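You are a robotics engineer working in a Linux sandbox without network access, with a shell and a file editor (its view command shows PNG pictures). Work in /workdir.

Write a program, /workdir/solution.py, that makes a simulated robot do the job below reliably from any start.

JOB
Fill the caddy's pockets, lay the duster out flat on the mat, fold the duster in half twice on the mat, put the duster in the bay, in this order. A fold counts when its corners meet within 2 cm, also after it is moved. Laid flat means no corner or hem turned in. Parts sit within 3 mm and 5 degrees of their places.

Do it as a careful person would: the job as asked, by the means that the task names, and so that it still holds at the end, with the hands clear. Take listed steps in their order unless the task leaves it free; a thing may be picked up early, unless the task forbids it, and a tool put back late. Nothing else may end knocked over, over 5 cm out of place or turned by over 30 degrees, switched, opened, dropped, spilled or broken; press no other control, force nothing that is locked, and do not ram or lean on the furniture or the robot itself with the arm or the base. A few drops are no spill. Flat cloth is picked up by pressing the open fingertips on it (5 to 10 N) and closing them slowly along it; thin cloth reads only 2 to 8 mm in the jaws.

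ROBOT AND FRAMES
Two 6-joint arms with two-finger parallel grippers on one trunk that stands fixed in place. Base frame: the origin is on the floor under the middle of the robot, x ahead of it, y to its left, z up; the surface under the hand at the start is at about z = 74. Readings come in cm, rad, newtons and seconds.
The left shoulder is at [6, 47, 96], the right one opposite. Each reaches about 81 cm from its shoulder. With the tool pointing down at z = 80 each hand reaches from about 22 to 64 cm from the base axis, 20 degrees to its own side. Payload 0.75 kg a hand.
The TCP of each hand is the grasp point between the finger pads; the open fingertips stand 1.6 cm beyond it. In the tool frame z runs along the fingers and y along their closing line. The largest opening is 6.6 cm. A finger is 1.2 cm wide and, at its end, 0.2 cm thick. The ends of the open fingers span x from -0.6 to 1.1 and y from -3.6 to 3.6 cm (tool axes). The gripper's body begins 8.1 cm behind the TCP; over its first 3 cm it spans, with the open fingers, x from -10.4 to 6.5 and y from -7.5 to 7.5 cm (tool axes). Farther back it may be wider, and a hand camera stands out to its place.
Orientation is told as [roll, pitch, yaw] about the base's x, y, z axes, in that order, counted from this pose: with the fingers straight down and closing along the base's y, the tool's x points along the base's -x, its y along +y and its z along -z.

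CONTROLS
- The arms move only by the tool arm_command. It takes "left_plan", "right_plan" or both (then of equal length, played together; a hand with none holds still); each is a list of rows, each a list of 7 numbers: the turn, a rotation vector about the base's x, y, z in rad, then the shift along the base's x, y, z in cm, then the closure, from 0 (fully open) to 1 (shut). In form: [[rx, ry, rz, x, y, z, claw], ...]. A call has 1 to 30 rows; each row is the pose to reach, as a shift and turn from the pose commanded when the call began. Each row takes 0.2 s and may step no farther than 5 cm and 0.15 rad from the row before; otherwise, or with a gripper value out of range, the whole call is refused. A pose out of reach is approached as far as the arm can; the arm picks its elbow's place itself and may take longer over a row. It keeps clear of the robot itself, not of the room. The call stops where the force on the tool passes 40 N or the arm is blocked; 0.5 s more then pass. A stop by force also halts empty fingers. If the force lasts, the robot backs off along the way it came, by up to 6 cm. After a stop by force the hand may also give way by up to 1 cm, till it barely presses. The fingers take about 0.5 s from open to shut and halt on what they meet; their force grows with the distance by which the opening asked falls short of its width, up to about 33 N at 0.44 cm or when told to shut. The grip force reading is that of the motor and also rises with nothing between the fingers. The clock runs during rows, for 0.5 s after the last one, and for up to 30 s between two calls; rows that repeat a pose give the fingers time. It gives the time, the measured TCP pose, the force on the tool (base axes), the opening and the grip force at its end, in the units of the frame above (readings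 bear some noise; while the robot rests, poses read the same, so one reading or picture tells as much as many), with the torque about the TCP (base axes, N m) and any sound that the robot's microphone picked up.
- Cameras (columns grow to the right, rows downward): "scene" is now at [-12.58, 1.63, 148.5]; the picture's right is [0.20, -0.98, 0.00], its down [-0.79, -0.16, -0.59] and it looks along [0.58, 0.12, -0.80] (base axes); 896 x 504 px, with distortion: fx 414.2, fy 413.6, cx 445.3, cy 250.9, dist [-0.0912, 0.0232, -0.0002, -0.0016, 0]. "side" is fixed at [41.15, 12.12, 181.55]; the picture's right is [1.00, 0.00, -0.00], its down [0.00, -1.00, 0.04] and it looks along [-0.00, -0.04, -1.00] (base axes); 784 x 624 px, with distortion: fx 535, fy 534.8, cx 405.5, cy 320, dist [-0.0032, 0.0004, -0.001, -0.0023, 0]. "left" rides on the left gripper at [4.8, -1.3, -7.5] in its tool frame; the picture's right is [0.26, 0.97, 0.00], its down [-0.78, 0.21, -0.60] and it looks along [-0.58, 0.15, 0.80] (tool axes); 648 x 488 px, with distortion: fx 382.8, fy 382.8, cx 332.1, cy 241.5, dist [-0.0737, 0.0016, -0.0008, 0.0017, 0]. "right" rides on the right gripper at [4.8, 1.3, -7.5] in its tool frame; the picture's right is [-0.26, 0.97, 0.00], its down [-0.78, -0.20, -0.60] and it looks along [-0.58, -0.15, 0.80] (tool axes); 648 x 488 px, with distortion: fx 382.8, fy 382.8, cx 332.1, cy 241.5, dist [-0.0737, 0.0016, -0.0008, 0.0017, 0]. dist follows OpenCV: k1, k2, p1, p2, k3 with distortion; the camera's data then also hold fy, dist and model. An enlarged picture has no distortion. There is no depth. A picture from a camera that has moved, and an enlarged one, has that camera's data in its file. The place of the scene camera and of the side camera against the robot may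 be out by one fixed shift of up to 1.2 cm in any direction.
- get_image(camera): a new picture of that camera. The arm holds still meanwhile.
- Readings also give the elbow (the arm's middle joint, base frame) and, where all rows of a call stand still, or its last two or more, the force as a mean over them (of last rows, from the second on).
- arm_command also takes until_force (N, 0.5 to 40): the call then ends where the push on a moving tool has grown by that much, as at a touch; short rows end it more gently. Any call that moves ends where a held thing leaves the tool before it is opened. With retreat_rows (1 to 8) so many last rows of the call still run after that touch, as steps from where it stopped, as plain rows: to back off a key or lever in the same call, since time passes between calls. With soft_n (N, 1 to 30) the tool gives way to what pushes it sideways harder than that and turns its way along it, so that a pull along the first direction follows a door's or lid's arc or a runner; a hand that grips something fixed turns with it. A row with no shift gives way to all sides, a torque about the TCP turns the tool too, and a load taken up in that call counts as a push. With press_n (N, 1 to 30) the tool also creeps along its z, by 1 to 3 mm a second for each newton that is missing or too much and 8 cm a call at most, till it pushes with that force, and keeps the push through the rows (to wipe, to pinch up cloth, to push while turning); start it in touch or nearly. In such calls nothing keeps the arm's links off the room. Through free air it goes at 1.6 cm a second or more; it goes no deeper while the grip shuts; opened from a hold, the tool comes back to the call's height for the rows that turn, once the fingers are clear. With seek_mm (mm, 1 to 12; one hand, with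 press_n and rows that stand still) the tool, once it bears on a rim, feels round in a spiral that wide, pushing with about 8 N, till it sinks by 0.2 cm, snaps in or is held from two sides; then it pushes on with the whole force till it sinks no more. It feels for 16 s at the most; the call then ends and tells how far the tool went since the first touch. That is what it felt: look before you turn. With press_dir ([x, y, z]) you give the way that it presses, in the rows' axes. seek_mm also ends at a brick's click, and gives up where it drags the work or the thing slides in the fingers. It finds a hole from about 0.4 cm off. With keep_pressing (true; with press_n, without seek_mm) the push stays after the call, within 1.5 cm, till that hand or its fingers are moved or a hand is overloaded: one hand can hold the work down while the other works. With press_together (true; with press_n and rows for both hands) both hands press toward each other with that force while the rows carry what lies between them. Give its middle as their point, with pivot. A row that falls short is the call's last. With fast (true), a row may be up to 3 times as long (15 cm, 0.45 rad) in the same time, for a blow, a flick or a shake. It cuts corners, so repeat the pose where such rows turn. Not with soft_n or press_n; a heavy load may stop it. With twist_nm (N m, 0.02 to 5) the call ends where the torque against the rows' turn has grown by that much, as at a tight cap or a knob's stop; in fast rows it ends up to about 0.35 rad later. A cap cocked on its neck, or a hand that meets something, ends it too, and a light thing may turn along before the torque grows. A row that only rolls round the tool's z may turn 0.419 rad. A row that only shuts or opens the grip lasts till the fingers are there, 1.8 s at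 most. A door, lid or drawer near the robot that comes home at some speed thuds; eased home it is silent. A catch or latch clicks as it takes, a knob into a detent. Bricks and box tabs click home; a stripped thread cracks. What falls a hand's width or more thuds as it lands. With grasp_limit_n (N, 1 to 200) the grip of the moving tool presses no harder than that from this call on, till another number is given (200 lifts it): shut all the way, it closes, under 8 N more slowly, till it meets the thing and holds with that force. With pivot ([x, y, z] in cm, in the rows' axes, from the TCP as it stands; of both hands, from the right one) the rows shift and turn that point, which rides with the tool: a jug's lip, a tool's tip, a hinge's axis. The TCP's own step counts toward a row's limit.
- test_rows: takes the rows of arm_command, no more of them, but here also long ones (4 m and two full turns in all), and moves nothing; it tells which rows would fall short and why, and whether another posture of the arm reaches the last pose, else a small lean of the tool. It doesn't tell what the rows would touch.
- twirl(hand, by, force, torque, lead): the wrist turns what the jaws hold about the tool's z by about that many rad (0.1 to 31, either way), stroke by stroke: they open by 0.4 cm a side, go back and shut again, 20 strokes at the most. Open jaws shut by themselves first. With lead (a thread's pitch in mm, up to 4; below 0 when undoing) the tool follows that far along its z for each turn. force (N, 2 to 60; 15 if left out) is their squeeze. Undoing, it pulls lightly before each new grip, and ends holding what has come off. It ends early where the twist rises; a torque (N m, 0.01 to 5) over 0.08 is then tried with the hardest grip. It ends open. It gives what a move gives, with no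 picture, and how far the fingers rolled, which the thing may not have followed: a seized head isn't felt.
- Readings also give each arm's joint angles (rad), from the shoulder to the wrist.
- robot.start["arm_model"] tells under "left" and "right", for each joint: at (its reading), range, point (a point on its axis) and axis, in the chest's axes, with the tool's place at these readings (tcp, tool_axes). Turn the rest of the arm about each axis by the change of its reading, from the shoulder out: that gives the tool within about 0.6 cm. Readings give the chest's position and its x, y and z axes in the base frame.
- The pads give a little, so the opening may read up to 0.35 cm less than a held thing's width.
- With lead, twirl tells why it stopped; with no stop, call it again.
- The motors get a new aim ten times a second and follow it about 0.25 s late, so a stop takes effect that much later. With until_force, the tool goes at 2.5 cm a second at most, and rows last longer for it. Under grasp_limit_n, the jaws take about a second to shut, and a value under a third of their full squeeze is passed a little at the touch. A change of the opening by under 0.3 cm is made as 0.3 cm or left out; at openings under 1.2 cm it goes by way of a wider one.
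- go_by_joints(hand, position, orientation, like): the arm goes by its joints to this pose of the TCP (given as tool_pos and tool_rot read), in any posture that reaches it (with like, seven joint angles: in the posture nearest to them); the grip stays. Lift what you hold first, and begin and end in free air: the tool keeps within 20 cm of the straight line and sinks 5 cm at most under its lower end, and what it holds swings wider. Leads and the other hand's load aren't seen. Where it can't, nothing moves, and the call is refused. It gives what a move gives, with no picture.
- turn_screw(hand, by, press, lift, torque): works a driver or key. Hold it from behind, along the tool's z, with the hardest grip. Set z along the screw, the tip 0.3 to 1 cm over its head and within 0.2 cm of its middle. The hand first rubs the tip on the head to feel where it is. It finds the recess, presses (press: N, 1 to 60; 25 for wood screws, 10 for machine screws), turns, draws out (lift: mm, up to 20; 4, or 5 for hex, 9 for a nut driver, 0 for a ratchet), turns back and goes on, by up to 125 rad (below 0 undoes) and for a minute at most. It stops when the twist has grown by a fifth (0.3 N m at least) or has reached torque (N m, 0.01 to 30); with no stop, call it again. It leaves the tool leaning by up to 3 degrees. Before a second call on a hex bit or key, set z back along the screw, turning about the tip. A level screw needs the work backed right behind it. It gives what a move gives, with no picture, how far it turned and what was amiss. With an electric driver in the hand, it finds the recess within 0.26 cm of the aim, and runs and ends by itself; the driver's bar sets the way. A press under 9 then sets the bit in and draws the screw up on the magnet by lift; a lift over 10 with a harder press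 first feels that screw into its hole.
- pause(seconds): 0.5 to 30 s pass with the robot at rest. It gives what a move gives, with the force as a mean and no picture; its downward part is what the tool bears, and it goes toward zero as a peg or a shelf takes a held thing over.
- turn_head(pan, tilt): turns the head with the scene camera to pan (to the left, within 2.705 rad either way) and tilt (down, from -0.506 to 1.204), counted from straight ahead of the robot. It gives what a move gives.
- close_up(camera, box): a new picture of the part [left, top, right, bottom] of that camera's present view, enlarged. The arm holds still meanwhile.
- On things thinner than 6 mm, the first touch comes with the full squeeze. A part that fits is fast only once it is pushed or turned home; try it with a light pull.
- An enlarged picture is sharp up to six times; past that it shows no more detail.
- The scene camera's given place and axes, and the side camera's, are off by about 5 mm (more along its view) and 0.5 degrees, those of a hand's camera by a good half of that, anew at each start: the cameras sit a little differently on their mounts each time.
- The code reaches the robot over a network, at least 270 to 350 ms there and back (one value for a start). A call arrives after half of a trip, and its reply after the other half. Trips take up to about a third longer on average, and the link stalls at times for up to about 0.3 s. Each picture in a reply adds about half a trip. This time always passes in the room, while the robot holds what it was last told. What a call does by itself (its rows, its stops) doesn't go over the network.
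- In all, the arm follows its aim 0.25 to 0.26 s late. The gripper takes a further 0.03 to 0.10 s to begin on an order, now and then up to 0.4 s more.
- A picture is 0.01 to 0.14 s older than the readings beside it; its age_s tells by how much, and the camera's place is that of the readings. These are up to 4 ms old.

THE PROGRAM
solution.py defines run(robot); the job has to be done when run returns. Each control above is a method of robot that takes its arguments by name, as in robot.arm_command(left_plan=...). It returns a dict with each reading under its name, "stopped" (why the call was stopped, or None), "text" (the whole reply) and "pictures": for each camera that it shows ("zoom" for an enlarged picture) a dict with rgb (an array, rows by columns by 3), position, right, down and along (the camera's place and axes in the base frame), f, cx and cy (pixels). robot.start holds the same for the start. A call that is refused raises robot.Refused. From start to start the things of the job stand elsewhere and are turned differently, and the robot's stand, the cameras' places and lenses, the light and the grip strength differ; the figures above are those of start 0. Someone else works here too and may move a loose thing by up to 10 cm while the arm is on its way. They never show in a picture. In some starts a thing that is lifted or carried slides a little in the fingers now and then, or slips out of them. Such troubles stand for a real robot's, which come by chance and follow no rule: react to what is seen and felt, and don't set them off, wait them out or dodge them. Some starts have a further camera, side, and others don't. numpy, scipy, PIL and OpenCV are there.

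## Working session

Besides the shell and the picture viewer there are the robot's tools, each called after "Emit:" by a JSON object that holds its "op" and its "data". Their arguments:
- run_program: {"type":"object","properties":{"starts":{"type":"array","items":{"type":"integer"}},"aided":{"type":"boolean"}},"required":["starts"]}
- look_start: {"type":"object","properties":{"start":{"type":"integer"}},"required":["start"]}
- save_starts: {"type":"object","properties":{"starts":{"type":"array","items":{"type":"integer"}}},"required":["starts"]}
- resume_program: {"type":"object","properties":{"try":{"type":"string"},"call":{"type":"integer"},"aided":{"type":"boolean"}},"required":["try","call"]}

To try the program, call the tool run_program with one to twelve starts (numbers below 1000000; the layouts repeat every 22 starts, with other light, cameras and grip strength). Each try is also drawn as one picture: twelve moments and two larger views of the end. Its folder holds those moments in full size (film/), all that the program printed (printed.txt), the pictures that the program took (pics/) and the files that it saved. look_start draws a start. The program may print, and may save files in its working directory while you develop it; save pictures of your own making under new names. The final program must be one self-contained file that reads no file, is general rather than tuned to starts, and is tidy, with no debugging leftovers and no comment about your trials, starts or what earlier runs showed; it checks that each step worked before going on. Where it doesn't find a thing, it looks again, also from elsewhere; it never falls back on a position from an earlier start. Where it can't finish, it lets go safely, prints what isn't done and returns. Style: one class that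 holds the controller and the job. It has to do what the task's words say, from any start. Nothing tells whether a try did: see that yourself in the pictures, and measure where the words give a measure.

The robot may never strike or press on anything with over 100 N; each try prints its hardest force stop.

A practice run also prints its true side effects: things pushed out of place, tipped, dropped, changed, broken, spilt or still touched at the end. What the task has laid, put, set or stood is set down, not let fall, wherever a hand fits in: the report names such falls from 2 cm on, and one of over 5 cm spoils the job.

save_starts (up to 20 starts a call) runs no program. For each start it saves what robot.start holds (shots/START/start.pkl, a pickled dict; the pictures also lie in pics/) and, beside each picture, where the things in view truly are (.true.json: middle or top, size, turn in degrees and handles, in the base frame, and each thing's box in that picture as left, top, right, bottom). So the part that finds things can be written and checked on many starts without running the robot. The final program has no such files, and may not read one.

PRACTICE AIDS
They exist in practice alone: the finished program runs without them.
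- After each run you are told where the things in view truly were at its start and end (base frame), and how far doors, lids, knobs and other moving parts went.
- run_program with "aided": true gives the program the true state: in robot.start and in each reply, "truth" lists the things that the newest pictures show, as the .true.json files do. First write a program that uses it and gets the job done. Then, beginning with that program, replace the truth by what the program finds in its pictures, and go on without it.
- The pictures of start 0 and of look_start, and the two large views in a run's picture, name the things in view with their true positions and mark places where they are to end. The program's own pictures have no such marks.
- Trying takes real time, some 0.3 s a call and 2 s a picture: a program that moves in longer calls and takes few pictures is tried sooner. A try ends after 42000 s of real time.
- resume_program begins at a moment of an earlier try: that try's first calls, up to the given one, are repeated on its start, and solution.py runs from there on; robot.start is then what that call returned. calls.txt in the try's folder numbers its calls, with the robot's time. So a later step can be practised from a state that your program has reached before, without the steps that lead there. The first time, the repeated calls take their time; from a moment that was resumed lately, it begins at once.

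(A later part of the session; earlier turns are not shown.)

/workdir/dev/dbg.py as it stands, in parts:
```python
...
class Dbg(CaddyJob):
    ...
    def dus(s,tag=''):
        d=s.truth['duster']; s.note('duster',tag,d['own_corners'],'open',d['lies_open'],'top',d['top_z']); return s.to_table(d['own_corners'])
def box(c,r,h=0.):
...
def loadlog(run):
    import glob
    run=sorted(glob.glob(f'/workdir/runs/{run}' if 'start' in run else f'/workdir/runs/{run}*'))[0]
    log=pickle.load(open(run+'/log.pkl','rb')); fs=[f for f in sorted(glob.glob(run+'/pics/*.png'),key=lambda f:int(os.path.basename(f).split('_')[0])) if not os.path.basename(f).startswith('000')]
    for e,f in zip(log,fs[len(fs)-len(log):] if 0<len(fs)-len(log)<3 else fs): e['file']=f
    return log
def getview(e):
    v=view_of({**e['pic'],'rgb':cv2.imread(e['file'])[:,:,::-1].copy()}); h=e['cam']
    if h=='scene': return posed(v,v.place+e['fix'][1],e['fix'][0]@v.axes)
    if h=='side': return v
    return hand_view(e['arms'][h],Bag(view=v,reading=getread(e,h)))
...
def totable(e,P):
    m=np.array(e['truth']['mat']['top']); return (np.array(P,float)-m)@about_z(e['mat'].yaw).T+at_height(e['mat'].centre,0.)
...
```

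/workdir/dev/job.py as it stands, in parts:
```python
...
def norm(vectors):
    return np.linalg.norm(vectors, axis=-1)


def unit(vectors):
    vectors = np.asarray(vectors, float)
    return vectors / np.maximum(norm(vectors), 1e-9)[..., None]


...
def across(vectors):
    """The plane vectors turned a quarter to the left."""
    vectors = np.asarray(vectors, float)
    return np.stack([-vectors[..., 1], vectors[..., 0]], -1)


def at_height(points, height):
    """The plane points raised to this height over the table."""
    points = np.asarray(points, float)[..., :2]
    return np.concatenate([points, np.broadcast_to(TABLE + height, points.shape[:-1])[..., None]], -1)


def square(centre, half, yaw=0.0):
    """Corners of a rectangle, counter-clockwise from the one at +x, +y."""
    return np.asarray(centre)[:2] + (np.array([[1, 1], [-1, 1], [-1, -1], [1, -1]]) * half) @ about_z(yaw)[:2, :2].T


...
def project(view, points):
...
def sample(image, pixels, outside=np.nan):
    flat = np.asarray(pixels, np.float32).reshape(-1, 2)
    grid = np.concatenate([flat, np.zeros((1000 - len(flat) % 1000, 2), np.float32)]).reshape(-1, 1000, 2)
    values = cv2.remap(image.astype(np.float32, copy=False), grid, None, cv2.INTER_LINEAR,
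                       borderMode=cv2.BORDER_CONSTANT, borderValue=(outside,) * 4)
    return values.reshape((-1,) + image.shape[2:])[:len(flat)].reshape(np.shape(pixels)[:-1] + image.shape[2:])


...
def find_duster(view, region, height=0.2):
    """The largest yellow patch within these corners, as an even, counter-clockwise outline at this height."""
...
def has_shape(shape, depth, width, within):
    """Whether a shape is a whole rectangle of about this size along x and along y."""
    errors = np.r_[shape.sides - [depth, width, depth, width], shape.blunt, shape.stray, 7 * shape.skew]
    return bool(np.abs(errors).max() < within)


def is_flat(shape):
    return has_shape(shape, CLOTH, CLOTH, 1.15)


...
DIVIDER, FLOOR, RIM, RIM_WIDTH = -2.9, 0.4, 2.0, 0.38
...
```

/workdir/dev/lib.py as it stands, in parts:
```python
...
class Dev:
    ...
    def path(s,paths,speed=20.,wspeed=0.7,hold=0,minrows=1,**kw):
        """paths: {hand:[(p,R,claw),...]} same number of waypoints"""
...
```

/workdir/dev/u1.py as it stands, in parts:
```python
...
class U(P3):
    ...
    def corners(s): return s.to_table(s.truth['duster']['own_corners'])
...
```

View /workdir/v/s.png

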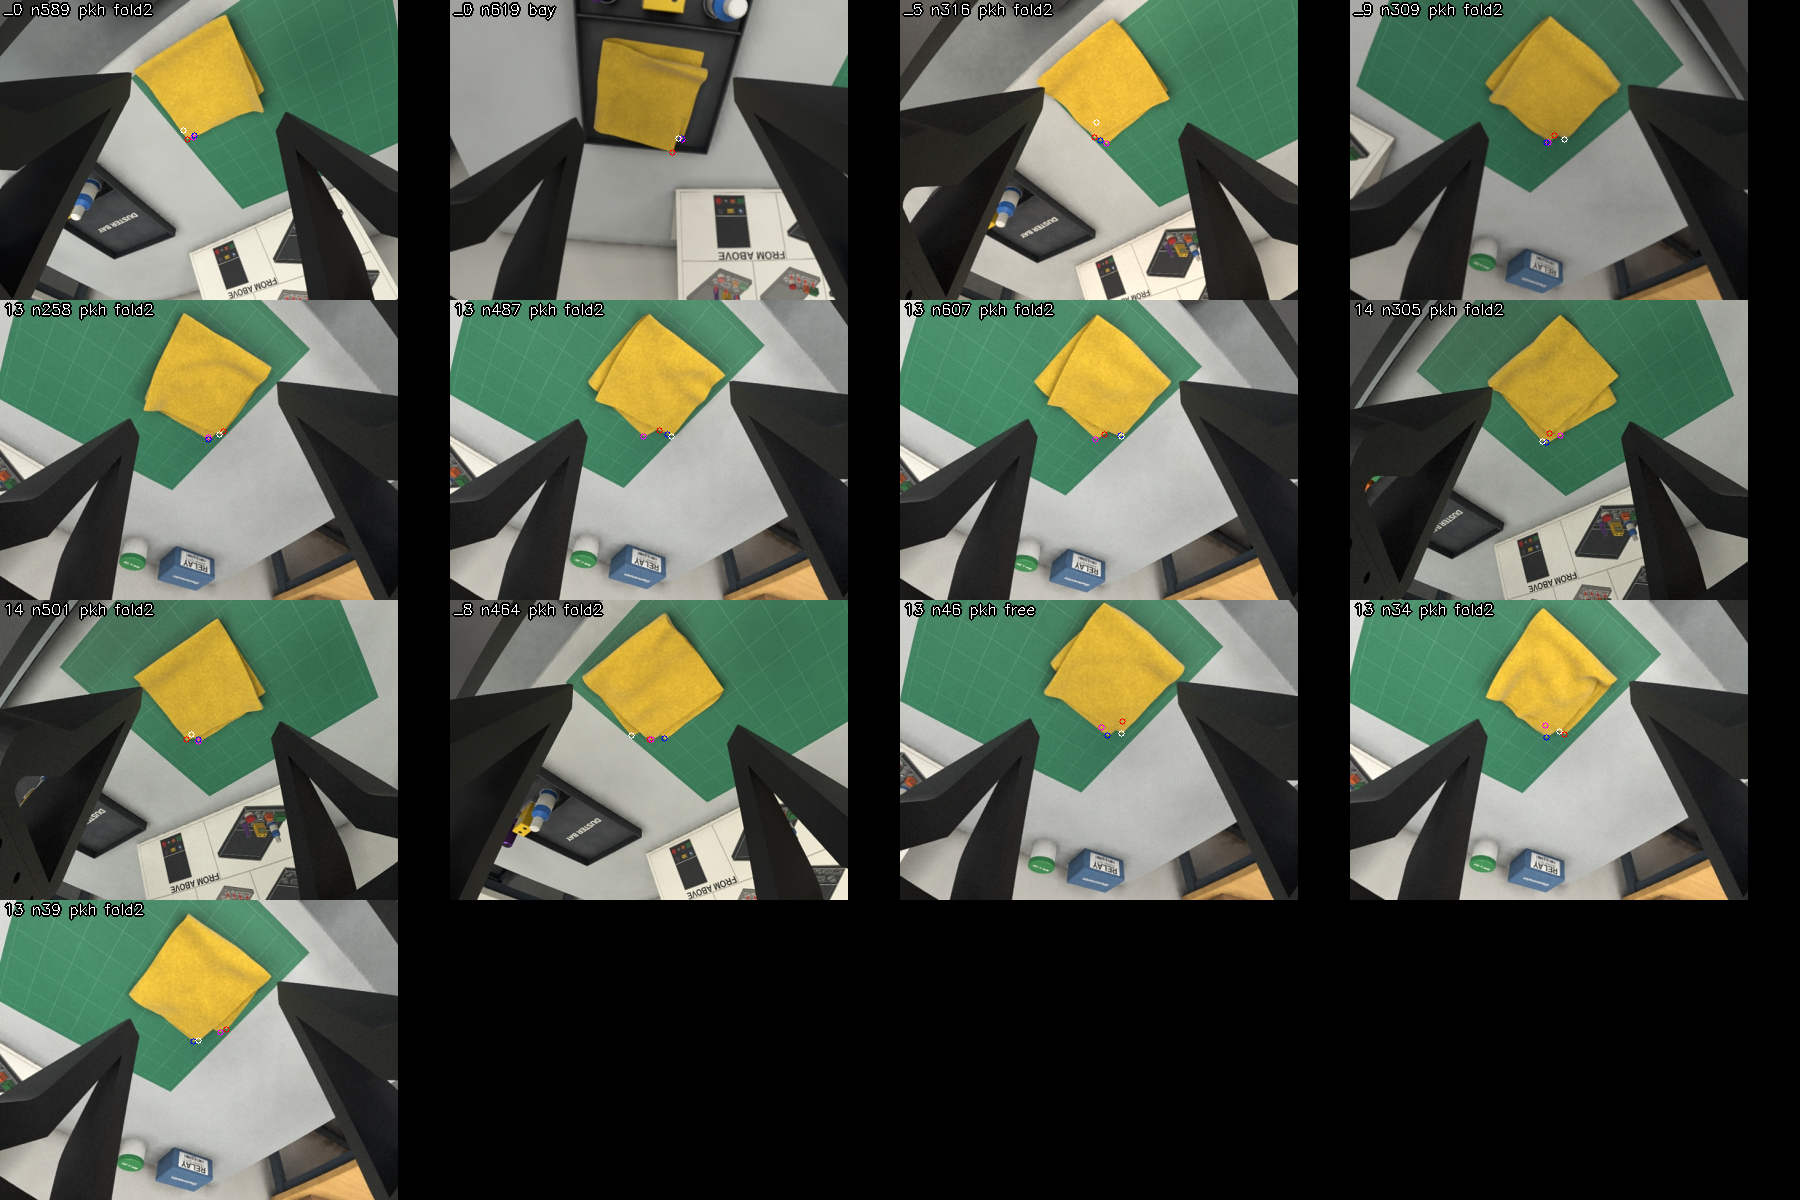

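```bash
cd /workdir; for s in 0 1 5 6 8 9 10 13 14 16; do grep -E -B1 -A1 "ERR fold1|FOLD1" runs/080_start$s/log.txt | grep -E "FOLD1|LOOK 0\.[456]|ERR fold1|strip" | sed -E 's/^\[[^]]*\] +//; s/ true.*//' | tr '\n' ' ' | sed 's/FOLD1/\nFOLD1/g' | sed "s/^/$s /"; echo; done | grep FOLD1 | cut -c1-230; cat dev/fake.py | head -70
```

```text
0 FOLD1 A LOOK 0.50 at [-9.73 -2.94] [13.76 29.14 15.31 30.38] -1 [0.1  0.06 0.6  1.27] 1.32 0.08 ERR fold1 [-4.03 -2.04 -1.4 ] [-1.32 -1.18 -1.6 ] top 2.6 strip 4.7 (False, True) 
0 FOLD1 B LOOK 0.50 at [-8.43 -2.32] [13.91 29.71 14.99 29.51] -2 [0.22 0.18 0.54 1.  ] 0.75 0.03 ERR fold1 [-0.69  0.51 -0.7 ] [ 0.59 -1.01 -2.6 ] top 2.7 strip 2.8 (True, True) 
0 FOLD1 A LOOK 0.48 at [-10.03  -2.29] [13.77 29.66 13.98 29.98] -1 [0.47 0.26 0.17 0.94] 0.83 0.02 ERR fold1 [-0.81 -0.49 -0.1 ] [-0.41 -0.79 -1.4 ] top 2.0 strip 1.7 (True, True) 
1 FOLD1 B LOOK 0.49 at [-7.64 -2.8 ] [13.78 29.73 14.37 30.47] 1 [0.54 0.11 0.02 1.98] 1.33 0.07 ERR fold1 [-2.08 -2.52  0.  ] [-0.59 -1.9  -1.2 ] top 1.8 strip 3.3 (False, True) 
1 FOLD1 A LOOK 0.50 at [-9.6  -2.15] [13.91 29.65 14.59 30.09] -2 [0.43 0.06 0.1  1.54] 1.17 0.04 ERR fold1 [-1.2  -0.11  0.  ] [-0.99 -1.71 -1.5 ] top 2.1 strip 2.5 (False, True) 
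1 FOLD1 B LOOK 0.52 at [-7.93 -2.94] [14.11 29.59 16.59 29.5 ] 1 [0.45 0.35 1.14 0.23] 0.98 0.07 ERR fold1 [-0.79 -1.11  0.  ] [-6.8  -0.45 -0.2 ] top 2.2 strip 6.8 (False, True) 
5 FOLD1 B LOOK 0.49 at [-8.5  -2.14] [13.99 29.72 14.3  29.68] -1 [0.29 0.17 0.1  0.95] 0.65 0.01 ERR fold1 [-0.2  1.   0.1] [ 0.7 -0.7 -1.6] top 1.7 strip 1.9 (True, True) 
6 FOLD1 A LOOK 0.48 at [-7.09 -2.37] [13.77 29.15 14.22 30.34] -4 [1.02 0.04 0.07 0.76] 0.68 0.07 ERR fold1 [ 0.6  1.5 -1.6] [-0.6  0.8  0. ] top 2.1 strip 2.3 (True, True) 
8 FOLD1 A LOOK 0.48 at [-7.28 -2.23] [13.74 29.71 13.87 29.66] -2 [0.66 0.09 0.13 0.24] 0.65 0.01 ERR fold1 [-0.91  0.79 -0.3 ] [-0.31  0.7  -0.5 ] top 2.0 strip 1.2 (True, True) 
9 FOLD1 B LOOK 0.52 at [-0.41  2.16] [15.1  29.94 15.27 29.31] -0 [0.44 0.42 0.23 0.55] 0.32 0.03 ERR fold1 [-0.3  0.1 -0.1] [-0.3  0.1 -0.1] top 0.9 strip 0.3 (False, True) 
10 FOLD1 A LOOK 0.43 at [-5.35  3.01] [12.09 29.3  13.37 29.31] 3 [1.6  0.44 0.5  0.21] 1.59 0.03 ERR fold1 [-0.9  1.1 -0.2] [-0.7 -0.3 -1. ] top 3.2 strip 1.4 (False, True) 
13 FOLD1 B LOOK 0.49 at [-4.1   1.81] [14.01 29.85 14.11 30.13] 0 [0.59 0.23 0.15 0.79] 0.64 0.03 ERR fold1 [-0.1 -0.1 -0.2] [-1.   -0.71 -0.3 ] top 1.9 strip 1.3 (True, True) 
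13 FOLD1 A LOOK 0.48 at [-5.59  2.12] [14.32 29.72 13.62 29.46] 2 [0.44 0.41 0.13 0.45] 0.59 0.03 ERR fold1 [-0.8   0.09 -0.2 ] [-1.3  -0.21 -0.1 ] top 2.0 strip 1.3 (True, True) 
13 FOLD1 B LOOK 0.50 at [-4.28  2.09] [14.67 30.   14.24 30.09] 1 [1.02 0.71 0.12 0.35] 0.75 0.02 ERR fold1 [-0.21  1.1  -1.1 ] [ 0.3  0.  -1.4] top 1.6 strip 1.6 (True, True) 
13 FOLD1 A LOOK 0.48 at [-6.09  2.12] [14.14 29.58 13.87 29.4 ] 2 [0.87 0.17 0.13 0.65] 0.69 0.04 ERR fold1 [-1.31  0.79  0.4 ] [-0.8  -0.01 -0.2 ] top 1.9 strip 1.6 (True, True) 
14 FOLD1 A LOOK 0.49 at [-3.03 -1.97] [14.39 29.82 13.66 29.88] 0 [0.4  0.3  0.14 0.29] 0.46 0.03 ERR fold1 [-1.2  0.4  0.1] [-0.7 -0.1 -0.2] top 2.0 strip 1.3 (True, True) 
14 FOLD1 B LOOK 0.50 at [-2.26 -2.21] [16.44 29.16 14.16 28.62] -2 [0.38 1.29 0.59 0.75] 1.01 0.10 ERR fold1 [-4.5 -2.6 -0.4] [-2.1  1.   0. ] top 3.2 strip 5.2 (False, True) 
14 FOLD1 A LOOK 0.49 at [-2.68 -2.41] [13.88 30.04 14.46 28.92] -1 [0.17 0.12 0.3  0.78] 0.64 0.06 ERR fold1 [-1.2  0.4 -0.4] [-0.9 -0.  -0.2] top 2.0 strip 1.3 (True, True) 
16 FOLD1 B LOOK 0.51 at [0.43 1.97] [16.45 29.65 13.07 29.84] -0 [1.02 0.51 0.15 0.4 ] 0.84 0.06 ERR fold1 [-3.11  0.74  0.  ] [ 0.8  -0.18 -1.7 ] top 1.8 strip 3.2 (False, True) 
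16 FOLD1 A LOOK 0.53 at [-1.75  2.12] [16.37 29.7  14.37 30.09] -0 [0.71 0.78 0.24 1.28] 0.83 0.09 ERR fold1 [-2.81  0.45  0.  ] [-0.59 -0.61 -1.1 ] top 1.9 strip 2.8 (False, True) 
"a kinematic stand-in for the robot, to catch errors in dev code"
import sys; sys.path.insert(0,'/workdir/dev')
from dbg import *
class Fake:
    def __init__(s,n,pics):
        s.start=pickle.load(open(f'/workdir/shots/{n}/start.pkl','rb')); s.st={k:v for k,v in s.start.items() if k!='pictures'}; s.pics=pics; s.rows=0
    def reply(s,**k): return {**s.st,'stopped':None,'text':'','pictures':{},**k}
    def arm_command(s,**k):
        for h in SIDE:
            if h+'_plan' in k:
                P=np.array(k[h+'_plan']); assert len(P)<=30; D=np.diff(np.vstack([np.zeros(7),P]),axis=0); assert norm(D[:,3:6]).max()<5.01
                r=P[-1]; s.st[h+'_tool_pos']=np.array(s.st[h+'_tool_pos'])+r[3:6]
                s.st[h+'_tool_rot']=(Rotation.from_rotvec(r[:3])*Rotation.from_euler('xyz',s.st[h+'_tool_rot'])).as_euler('xyz')
                s.st[h+'_opening']=max(.4,(1-r[6])*FULL_GAP); s.st[h+'_grasp_force']=30
        s.st['t']+=.2*len(P)+.9; return s.reply()
    def pause(s,seconds): return s.reply()
    def turn_head(s,**k): return s.reply()
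    def get_image(s,camera,**k):
        e=s.pics[0]; return s.reply(pictures={camera:{**e['pic'],'rgb':cv2.imread(e['file'])[:,:,::-1].copy()}},truth=list(e['truth'].values()))
    def close_up(s,camera,box):
        r=s.get_image(camera); r['pictures']['zoom']=r['pictures'][camera]; return r
def fake(cls,n,run,calls):
    os.makedirs(f'/tmp/f_start{n}',exist_ok=True); os.chdir(f'/tmp/f_start{n}')
    E={e['n']:e for e in loadlog(run)}; r=Fake(n,[E[calls[0]]]); j=cls(r); e=E[calls[0]]
    j.mat,j.scene_fix,j.arms=e['mat'],e['fix'],e['arms']; j.frame['scene']=pickle.load(open(f'/workdir/cache/{n}.pkl','rb'))[3]; j.plan={}; j.park(L,R_)
    return j,r,E
```

```bash
cd /workdir; cat > dev/nf.py <<'E'
import sys; sys.path.insert(0,'/workdir/dev')
from dbg import *
ims=[]
for s in map(int,sys.argv[2:]):
  for e in loadlog(f'{sys.argv[1]}_start{s}'):
    if e['tag']!='duster' or e['truth']['duster']['lies_open']<.895: continue
    v=getview(e); d=find_duster(v,square(e['mat'].centre,[25,62]))
    if d is None or is_flat(d.shape): continue
    g=np.mgrid[19:-19:-.15,19:-19:-.15].transpose(1,2,0)+d.shape.centre
    im=sample(v.rgb,project(v,at_height(g,.2)),0).astype(np.uint8)[:,:,::-1].copy()
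    for c in totable(e,e['truth']['duster']['own_corners']):
        p=(19-(c[:2]-d.shape.centre))/.15; cv2.circle(im,(int(p[1]),int(p[0])),3,(0,0,255),1); cv2.putText(im,'%.1f'%(c[2]-74),(int(p[1])+3,int(p[0])),0,.35,(255,0,0),1)
    cv2.putText(im,f"{s} n{e['n']}",(3,12),0,.45,(255,255,255),1); ims.append(im)
cols=7; ims=ims[:35]; ims+=[ims[0]*0]*(-len(ims)%cols)
cv2.imwrite('v/s.png',np.vstack([np.hstack(ims[i:i+cols]) for i in range(0,len(ims),cols)]))
E
python3 dev/nf.py 080 3 6 16 1
```

```text
(no output)
```

View /workdir/v/s.png

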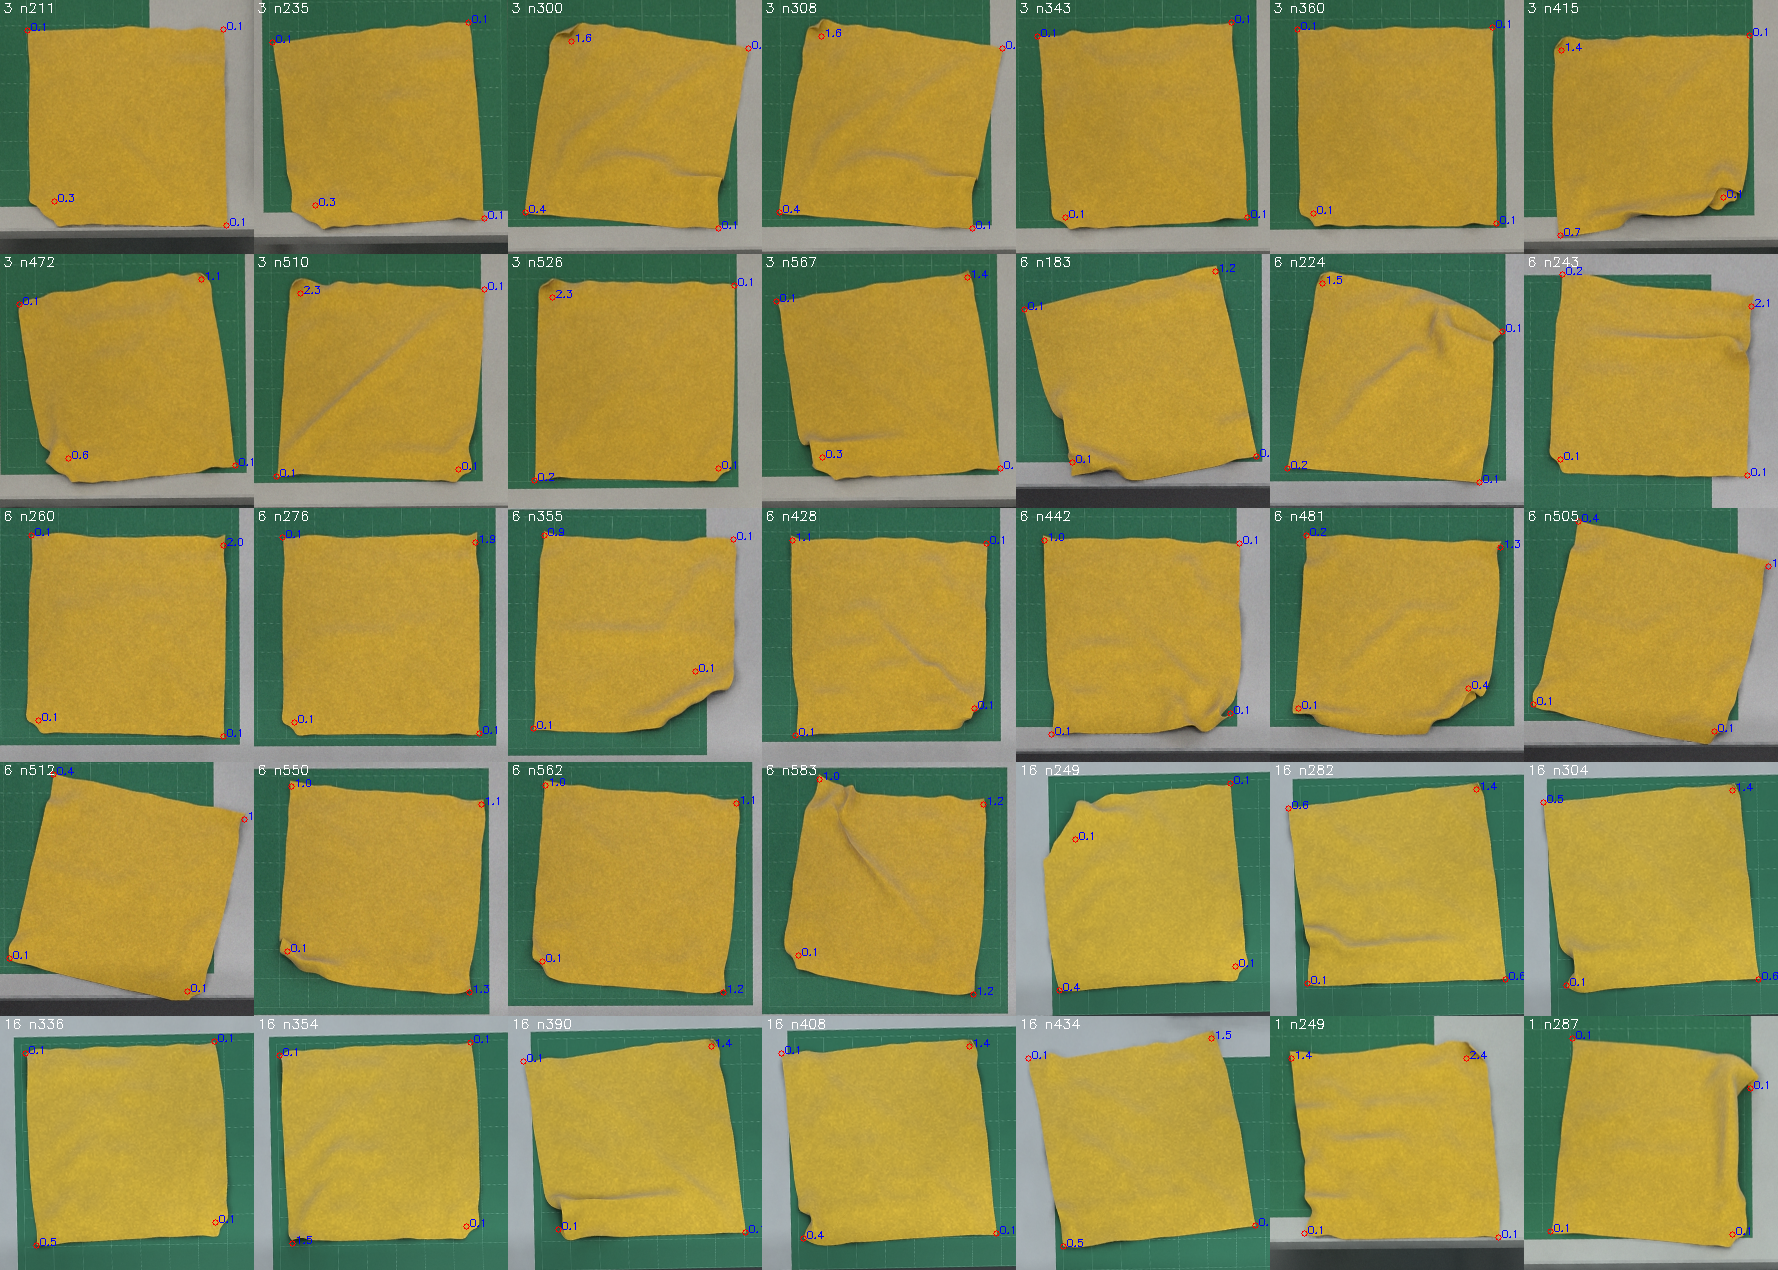

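```bash
cd /workdir; cat > dev/pk.py <<'E'
import sys,glob; sys.path.insert(0,'/workdir/dev')
from dbg import *
def feats(d,loose,first):
    "loose: index of the open corner; the last crease runs from corner first to first+1"
    sh=d.shape; a,b=sh.corners[first],sh.corners[(first+1)%4]; shut=sh.corners[(loose+2)%4]
    along=unit(a+b-2*shut); out=across(unit(b-a))
    P=(d.outline-shut)@np.array([out,along]).T
    near=P[(P>9).all(1)]; ext=near.max(0)
    return ext[0],ext[1],norm(near-ext).min(),P[P[:,1]<6,0].max(),-P[P[:,0]>9,1].min(),P[P[:,0]<3,1].max(),d.area
rows=[]
for run in sys.argv[1:]:
 for r in sorted(glob.glob(f'/workdir/runs/{run}_start*')):
  try: LOG=loadlog(os.path.basename(r))
  except Exception: continue
  for e in LOG:
    tag=e.get('err',[''])[0]
    if tag not in('fold2','free','hand','bay'): continue
    C=totable(e,e['truth']['duster']['own_corners']); sp=norm(C[:,None]-C[None]).max(); sp2=norm((C[:,None]-C[None])[...,:2]).max()
    v=getview(e); c=C.mean(0)[:2]; d=find_duster(v,square(c,24),.4+(FLOOR if tag=='bay' else 0))
    if d is None or not has_shape(d.shape,15,15,4): continue
    loose=3 if e['mat'].centre[1]>0 else 0; k=int(tag=='bay')
    rows.append((e['cam']=='scene',sp,sp2,feats(d,(loose+k)%4,1+k),os.path.basename(r),e['n'],tag))
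for r in sorted(rows,key=lambda r:r[:2]):
    f=r[3]; print('scene' if r[0] else 'hand ','%.1f %.1f'%r[1:3],'D %.2f W %.2f notch %.2f | Dc %.2f V %.2f W0 %.2f area %.0f'%f,*r[4:])
E
python3 dev/pk.py 080 08[1-9] 09?
```

```text
hand  2.4 2.4 D 14.82 W 14.72 notch 0.44 | Dc 16.04 V 0.72 W0 15.11 area 224 080_start0 589 hand
hand  2.4 2.4 D 15.70 W 14.81 notch 1.58 | Dc 15.74 V 1.11 W0 15.07 area 233 080_start14 501 hand
hand  3.0 2.3 D 15.38 W 17.01 notch 1.09 | Dc 15.75 V 0.76 W0 15.82 area 253 080_start0 619 bay
hand  3.1 3.1 D 15.95 W 15.00 notch 1.64 | Dc 16.09 V 0.11 W0 15.38 area 229 080_start13 258 hand
hand  3.2 3.2 D 16.15 W 14.85 notch 2.18 | Dc 15.83 V 1.68 W0 15.05 area 240 080_start9 309 hand
hand  3.7 3.6 D 15.16 W 15.67 notch 0.67 | Dc 15.87 V 1.32 W0 15.28 area 238 080_start14 305 hand
hand  3.8 3.8 D 16.43 W 14.49 notch 1.83 | Dc 16.05 V 1.65 W0 14.90 area 238 086_start13 46 hand
hand  3.9 3.9 D 15.30 W 15.88 notch 2.08 | Dc 15.77 V -0.54 W0 15.23 area 224 090_start13 34 hand
hand  4.6 4.5 D 16.34 W 14.61 notch 1.36 | Dc 15.29 V 0.70 W0 15.31 area 230 080_start5 316 hand
hand  4.7 4.7 D 15.96 W 16.17 notch 2.98 | Dc 15.94 V 1.15 W0 15.13 area 243 080_start13 607 hand
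hand  4.8 4.8 D 16.06 W 15.27 notch 2.16 | Dc 16.31 V -0.15 W0 15.01 area 228 085_start13 48 hand
hand  5.1 4.9 D 16.54 W 14.81 notch 2.81 | Dc 15.37 V 2.03 W0 14.69 area 237 080_start13 487 hand
hand  5.7 5.7 D 16.30 W 15.26 notch 2.57 | Dc 15.61 V 1.38 W0 14.98 area 239 080_start8 464 hand
hand  6.5 6.5 D 16.97 W 15.13 notch 2.88 | Dc 15.90 V 1.84 W0 15.24 area 247 092_start13 39 hand
scene 2.2 2.2 D 14.69 W 14.50 notch 0.37 | Dc 15.06 V 1.19 W0 14.52 area 222 088_start13 49 free
scene 2.4 2.4 D 14.69 W 15.28 notch 0.41 | Dc 16.65 V 0.02 W0 15.05 area 222 080_start0 587 fold2
scene 2.4 2.4 D 15.28 W 14.70 notch 1.42 | Dc 15.83 V 1.06 W0 14.75 area 226 080_start14 499 fold2
scene 3.1 3.1 D 15.60 W 14.91 notch 1.81 | Dc 16.31 V 0.61 W0 14.95 area 229 080_start13 256 fold2
scene 3.2 3.2 D 16.33 W 14.20 notch 2.22 | Dc 15.92 V 2.32 W0 14.87 area 239 080_start9 307 fold2
scene 3.7 3.6 D 15.30 W 15.10 notch 0.72 | Dc 15.58 V 1.90 W0 14.79 area 236 080_start14 303 fold2
scene 3.8 3.8 D 16.29 W 14.69 notch 1.70 | Dc 16.44 V 1.47 W0 14.49 area 235 086_start13 44 free
scene 3.9 3.9 D 15.07 W 15.93 notch 2.12 | Dc 16.32 V -0.34 W0 15.28 area 226 090_start13 32 fold2
scene 4.6 4.5 D 15.94 W 14.54 notch 1.03 | Dc 15.47 V 0.40 W0 14.94 area 223 080_start5 314 fold2
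scene 4.7 4.7 D 15.90 W 16.26 notch 3.03 | Dc 16.44 V 1.10 W0 14.79 area 240 080_start13 605 fold2
scene 4.8 4.8 D 15.97 W 15.22 notch 2.00 | Dc 16.39 V 0.48 W0 15.06 area 229 085_start13 46 free
scene 5.1 4.9 D 16.15 W 14.56 notch 2.57 | Dc 15.26 V 2.11 W0 14.36 area 229 080_start13 485 fold2
scene 5.7 5.7 D 16.12 W 14.99 notch 2.62 | Dc 15.22 V 1.89 W0 14.79 area 235 080_start8 462 fold2
scene 6.5 6.5 D 16.62 W 15.85 notch 2.72 | Dc 16.28 V 1.04 W0 15.16 area 247 092_start13 37 fold2
scene 7.6 7.5 D 16.02 W 15.07 notch 2.01 | Dc 15.74 V 1.57 W0 15.22 area 240 080_start13 387 fold2
scene 8.1 8.1 D 16.79 W 18.24 notch 5.17 | Dc 16.93 V -0.57 W0 15.50 area 242 081_start13 33 free
```

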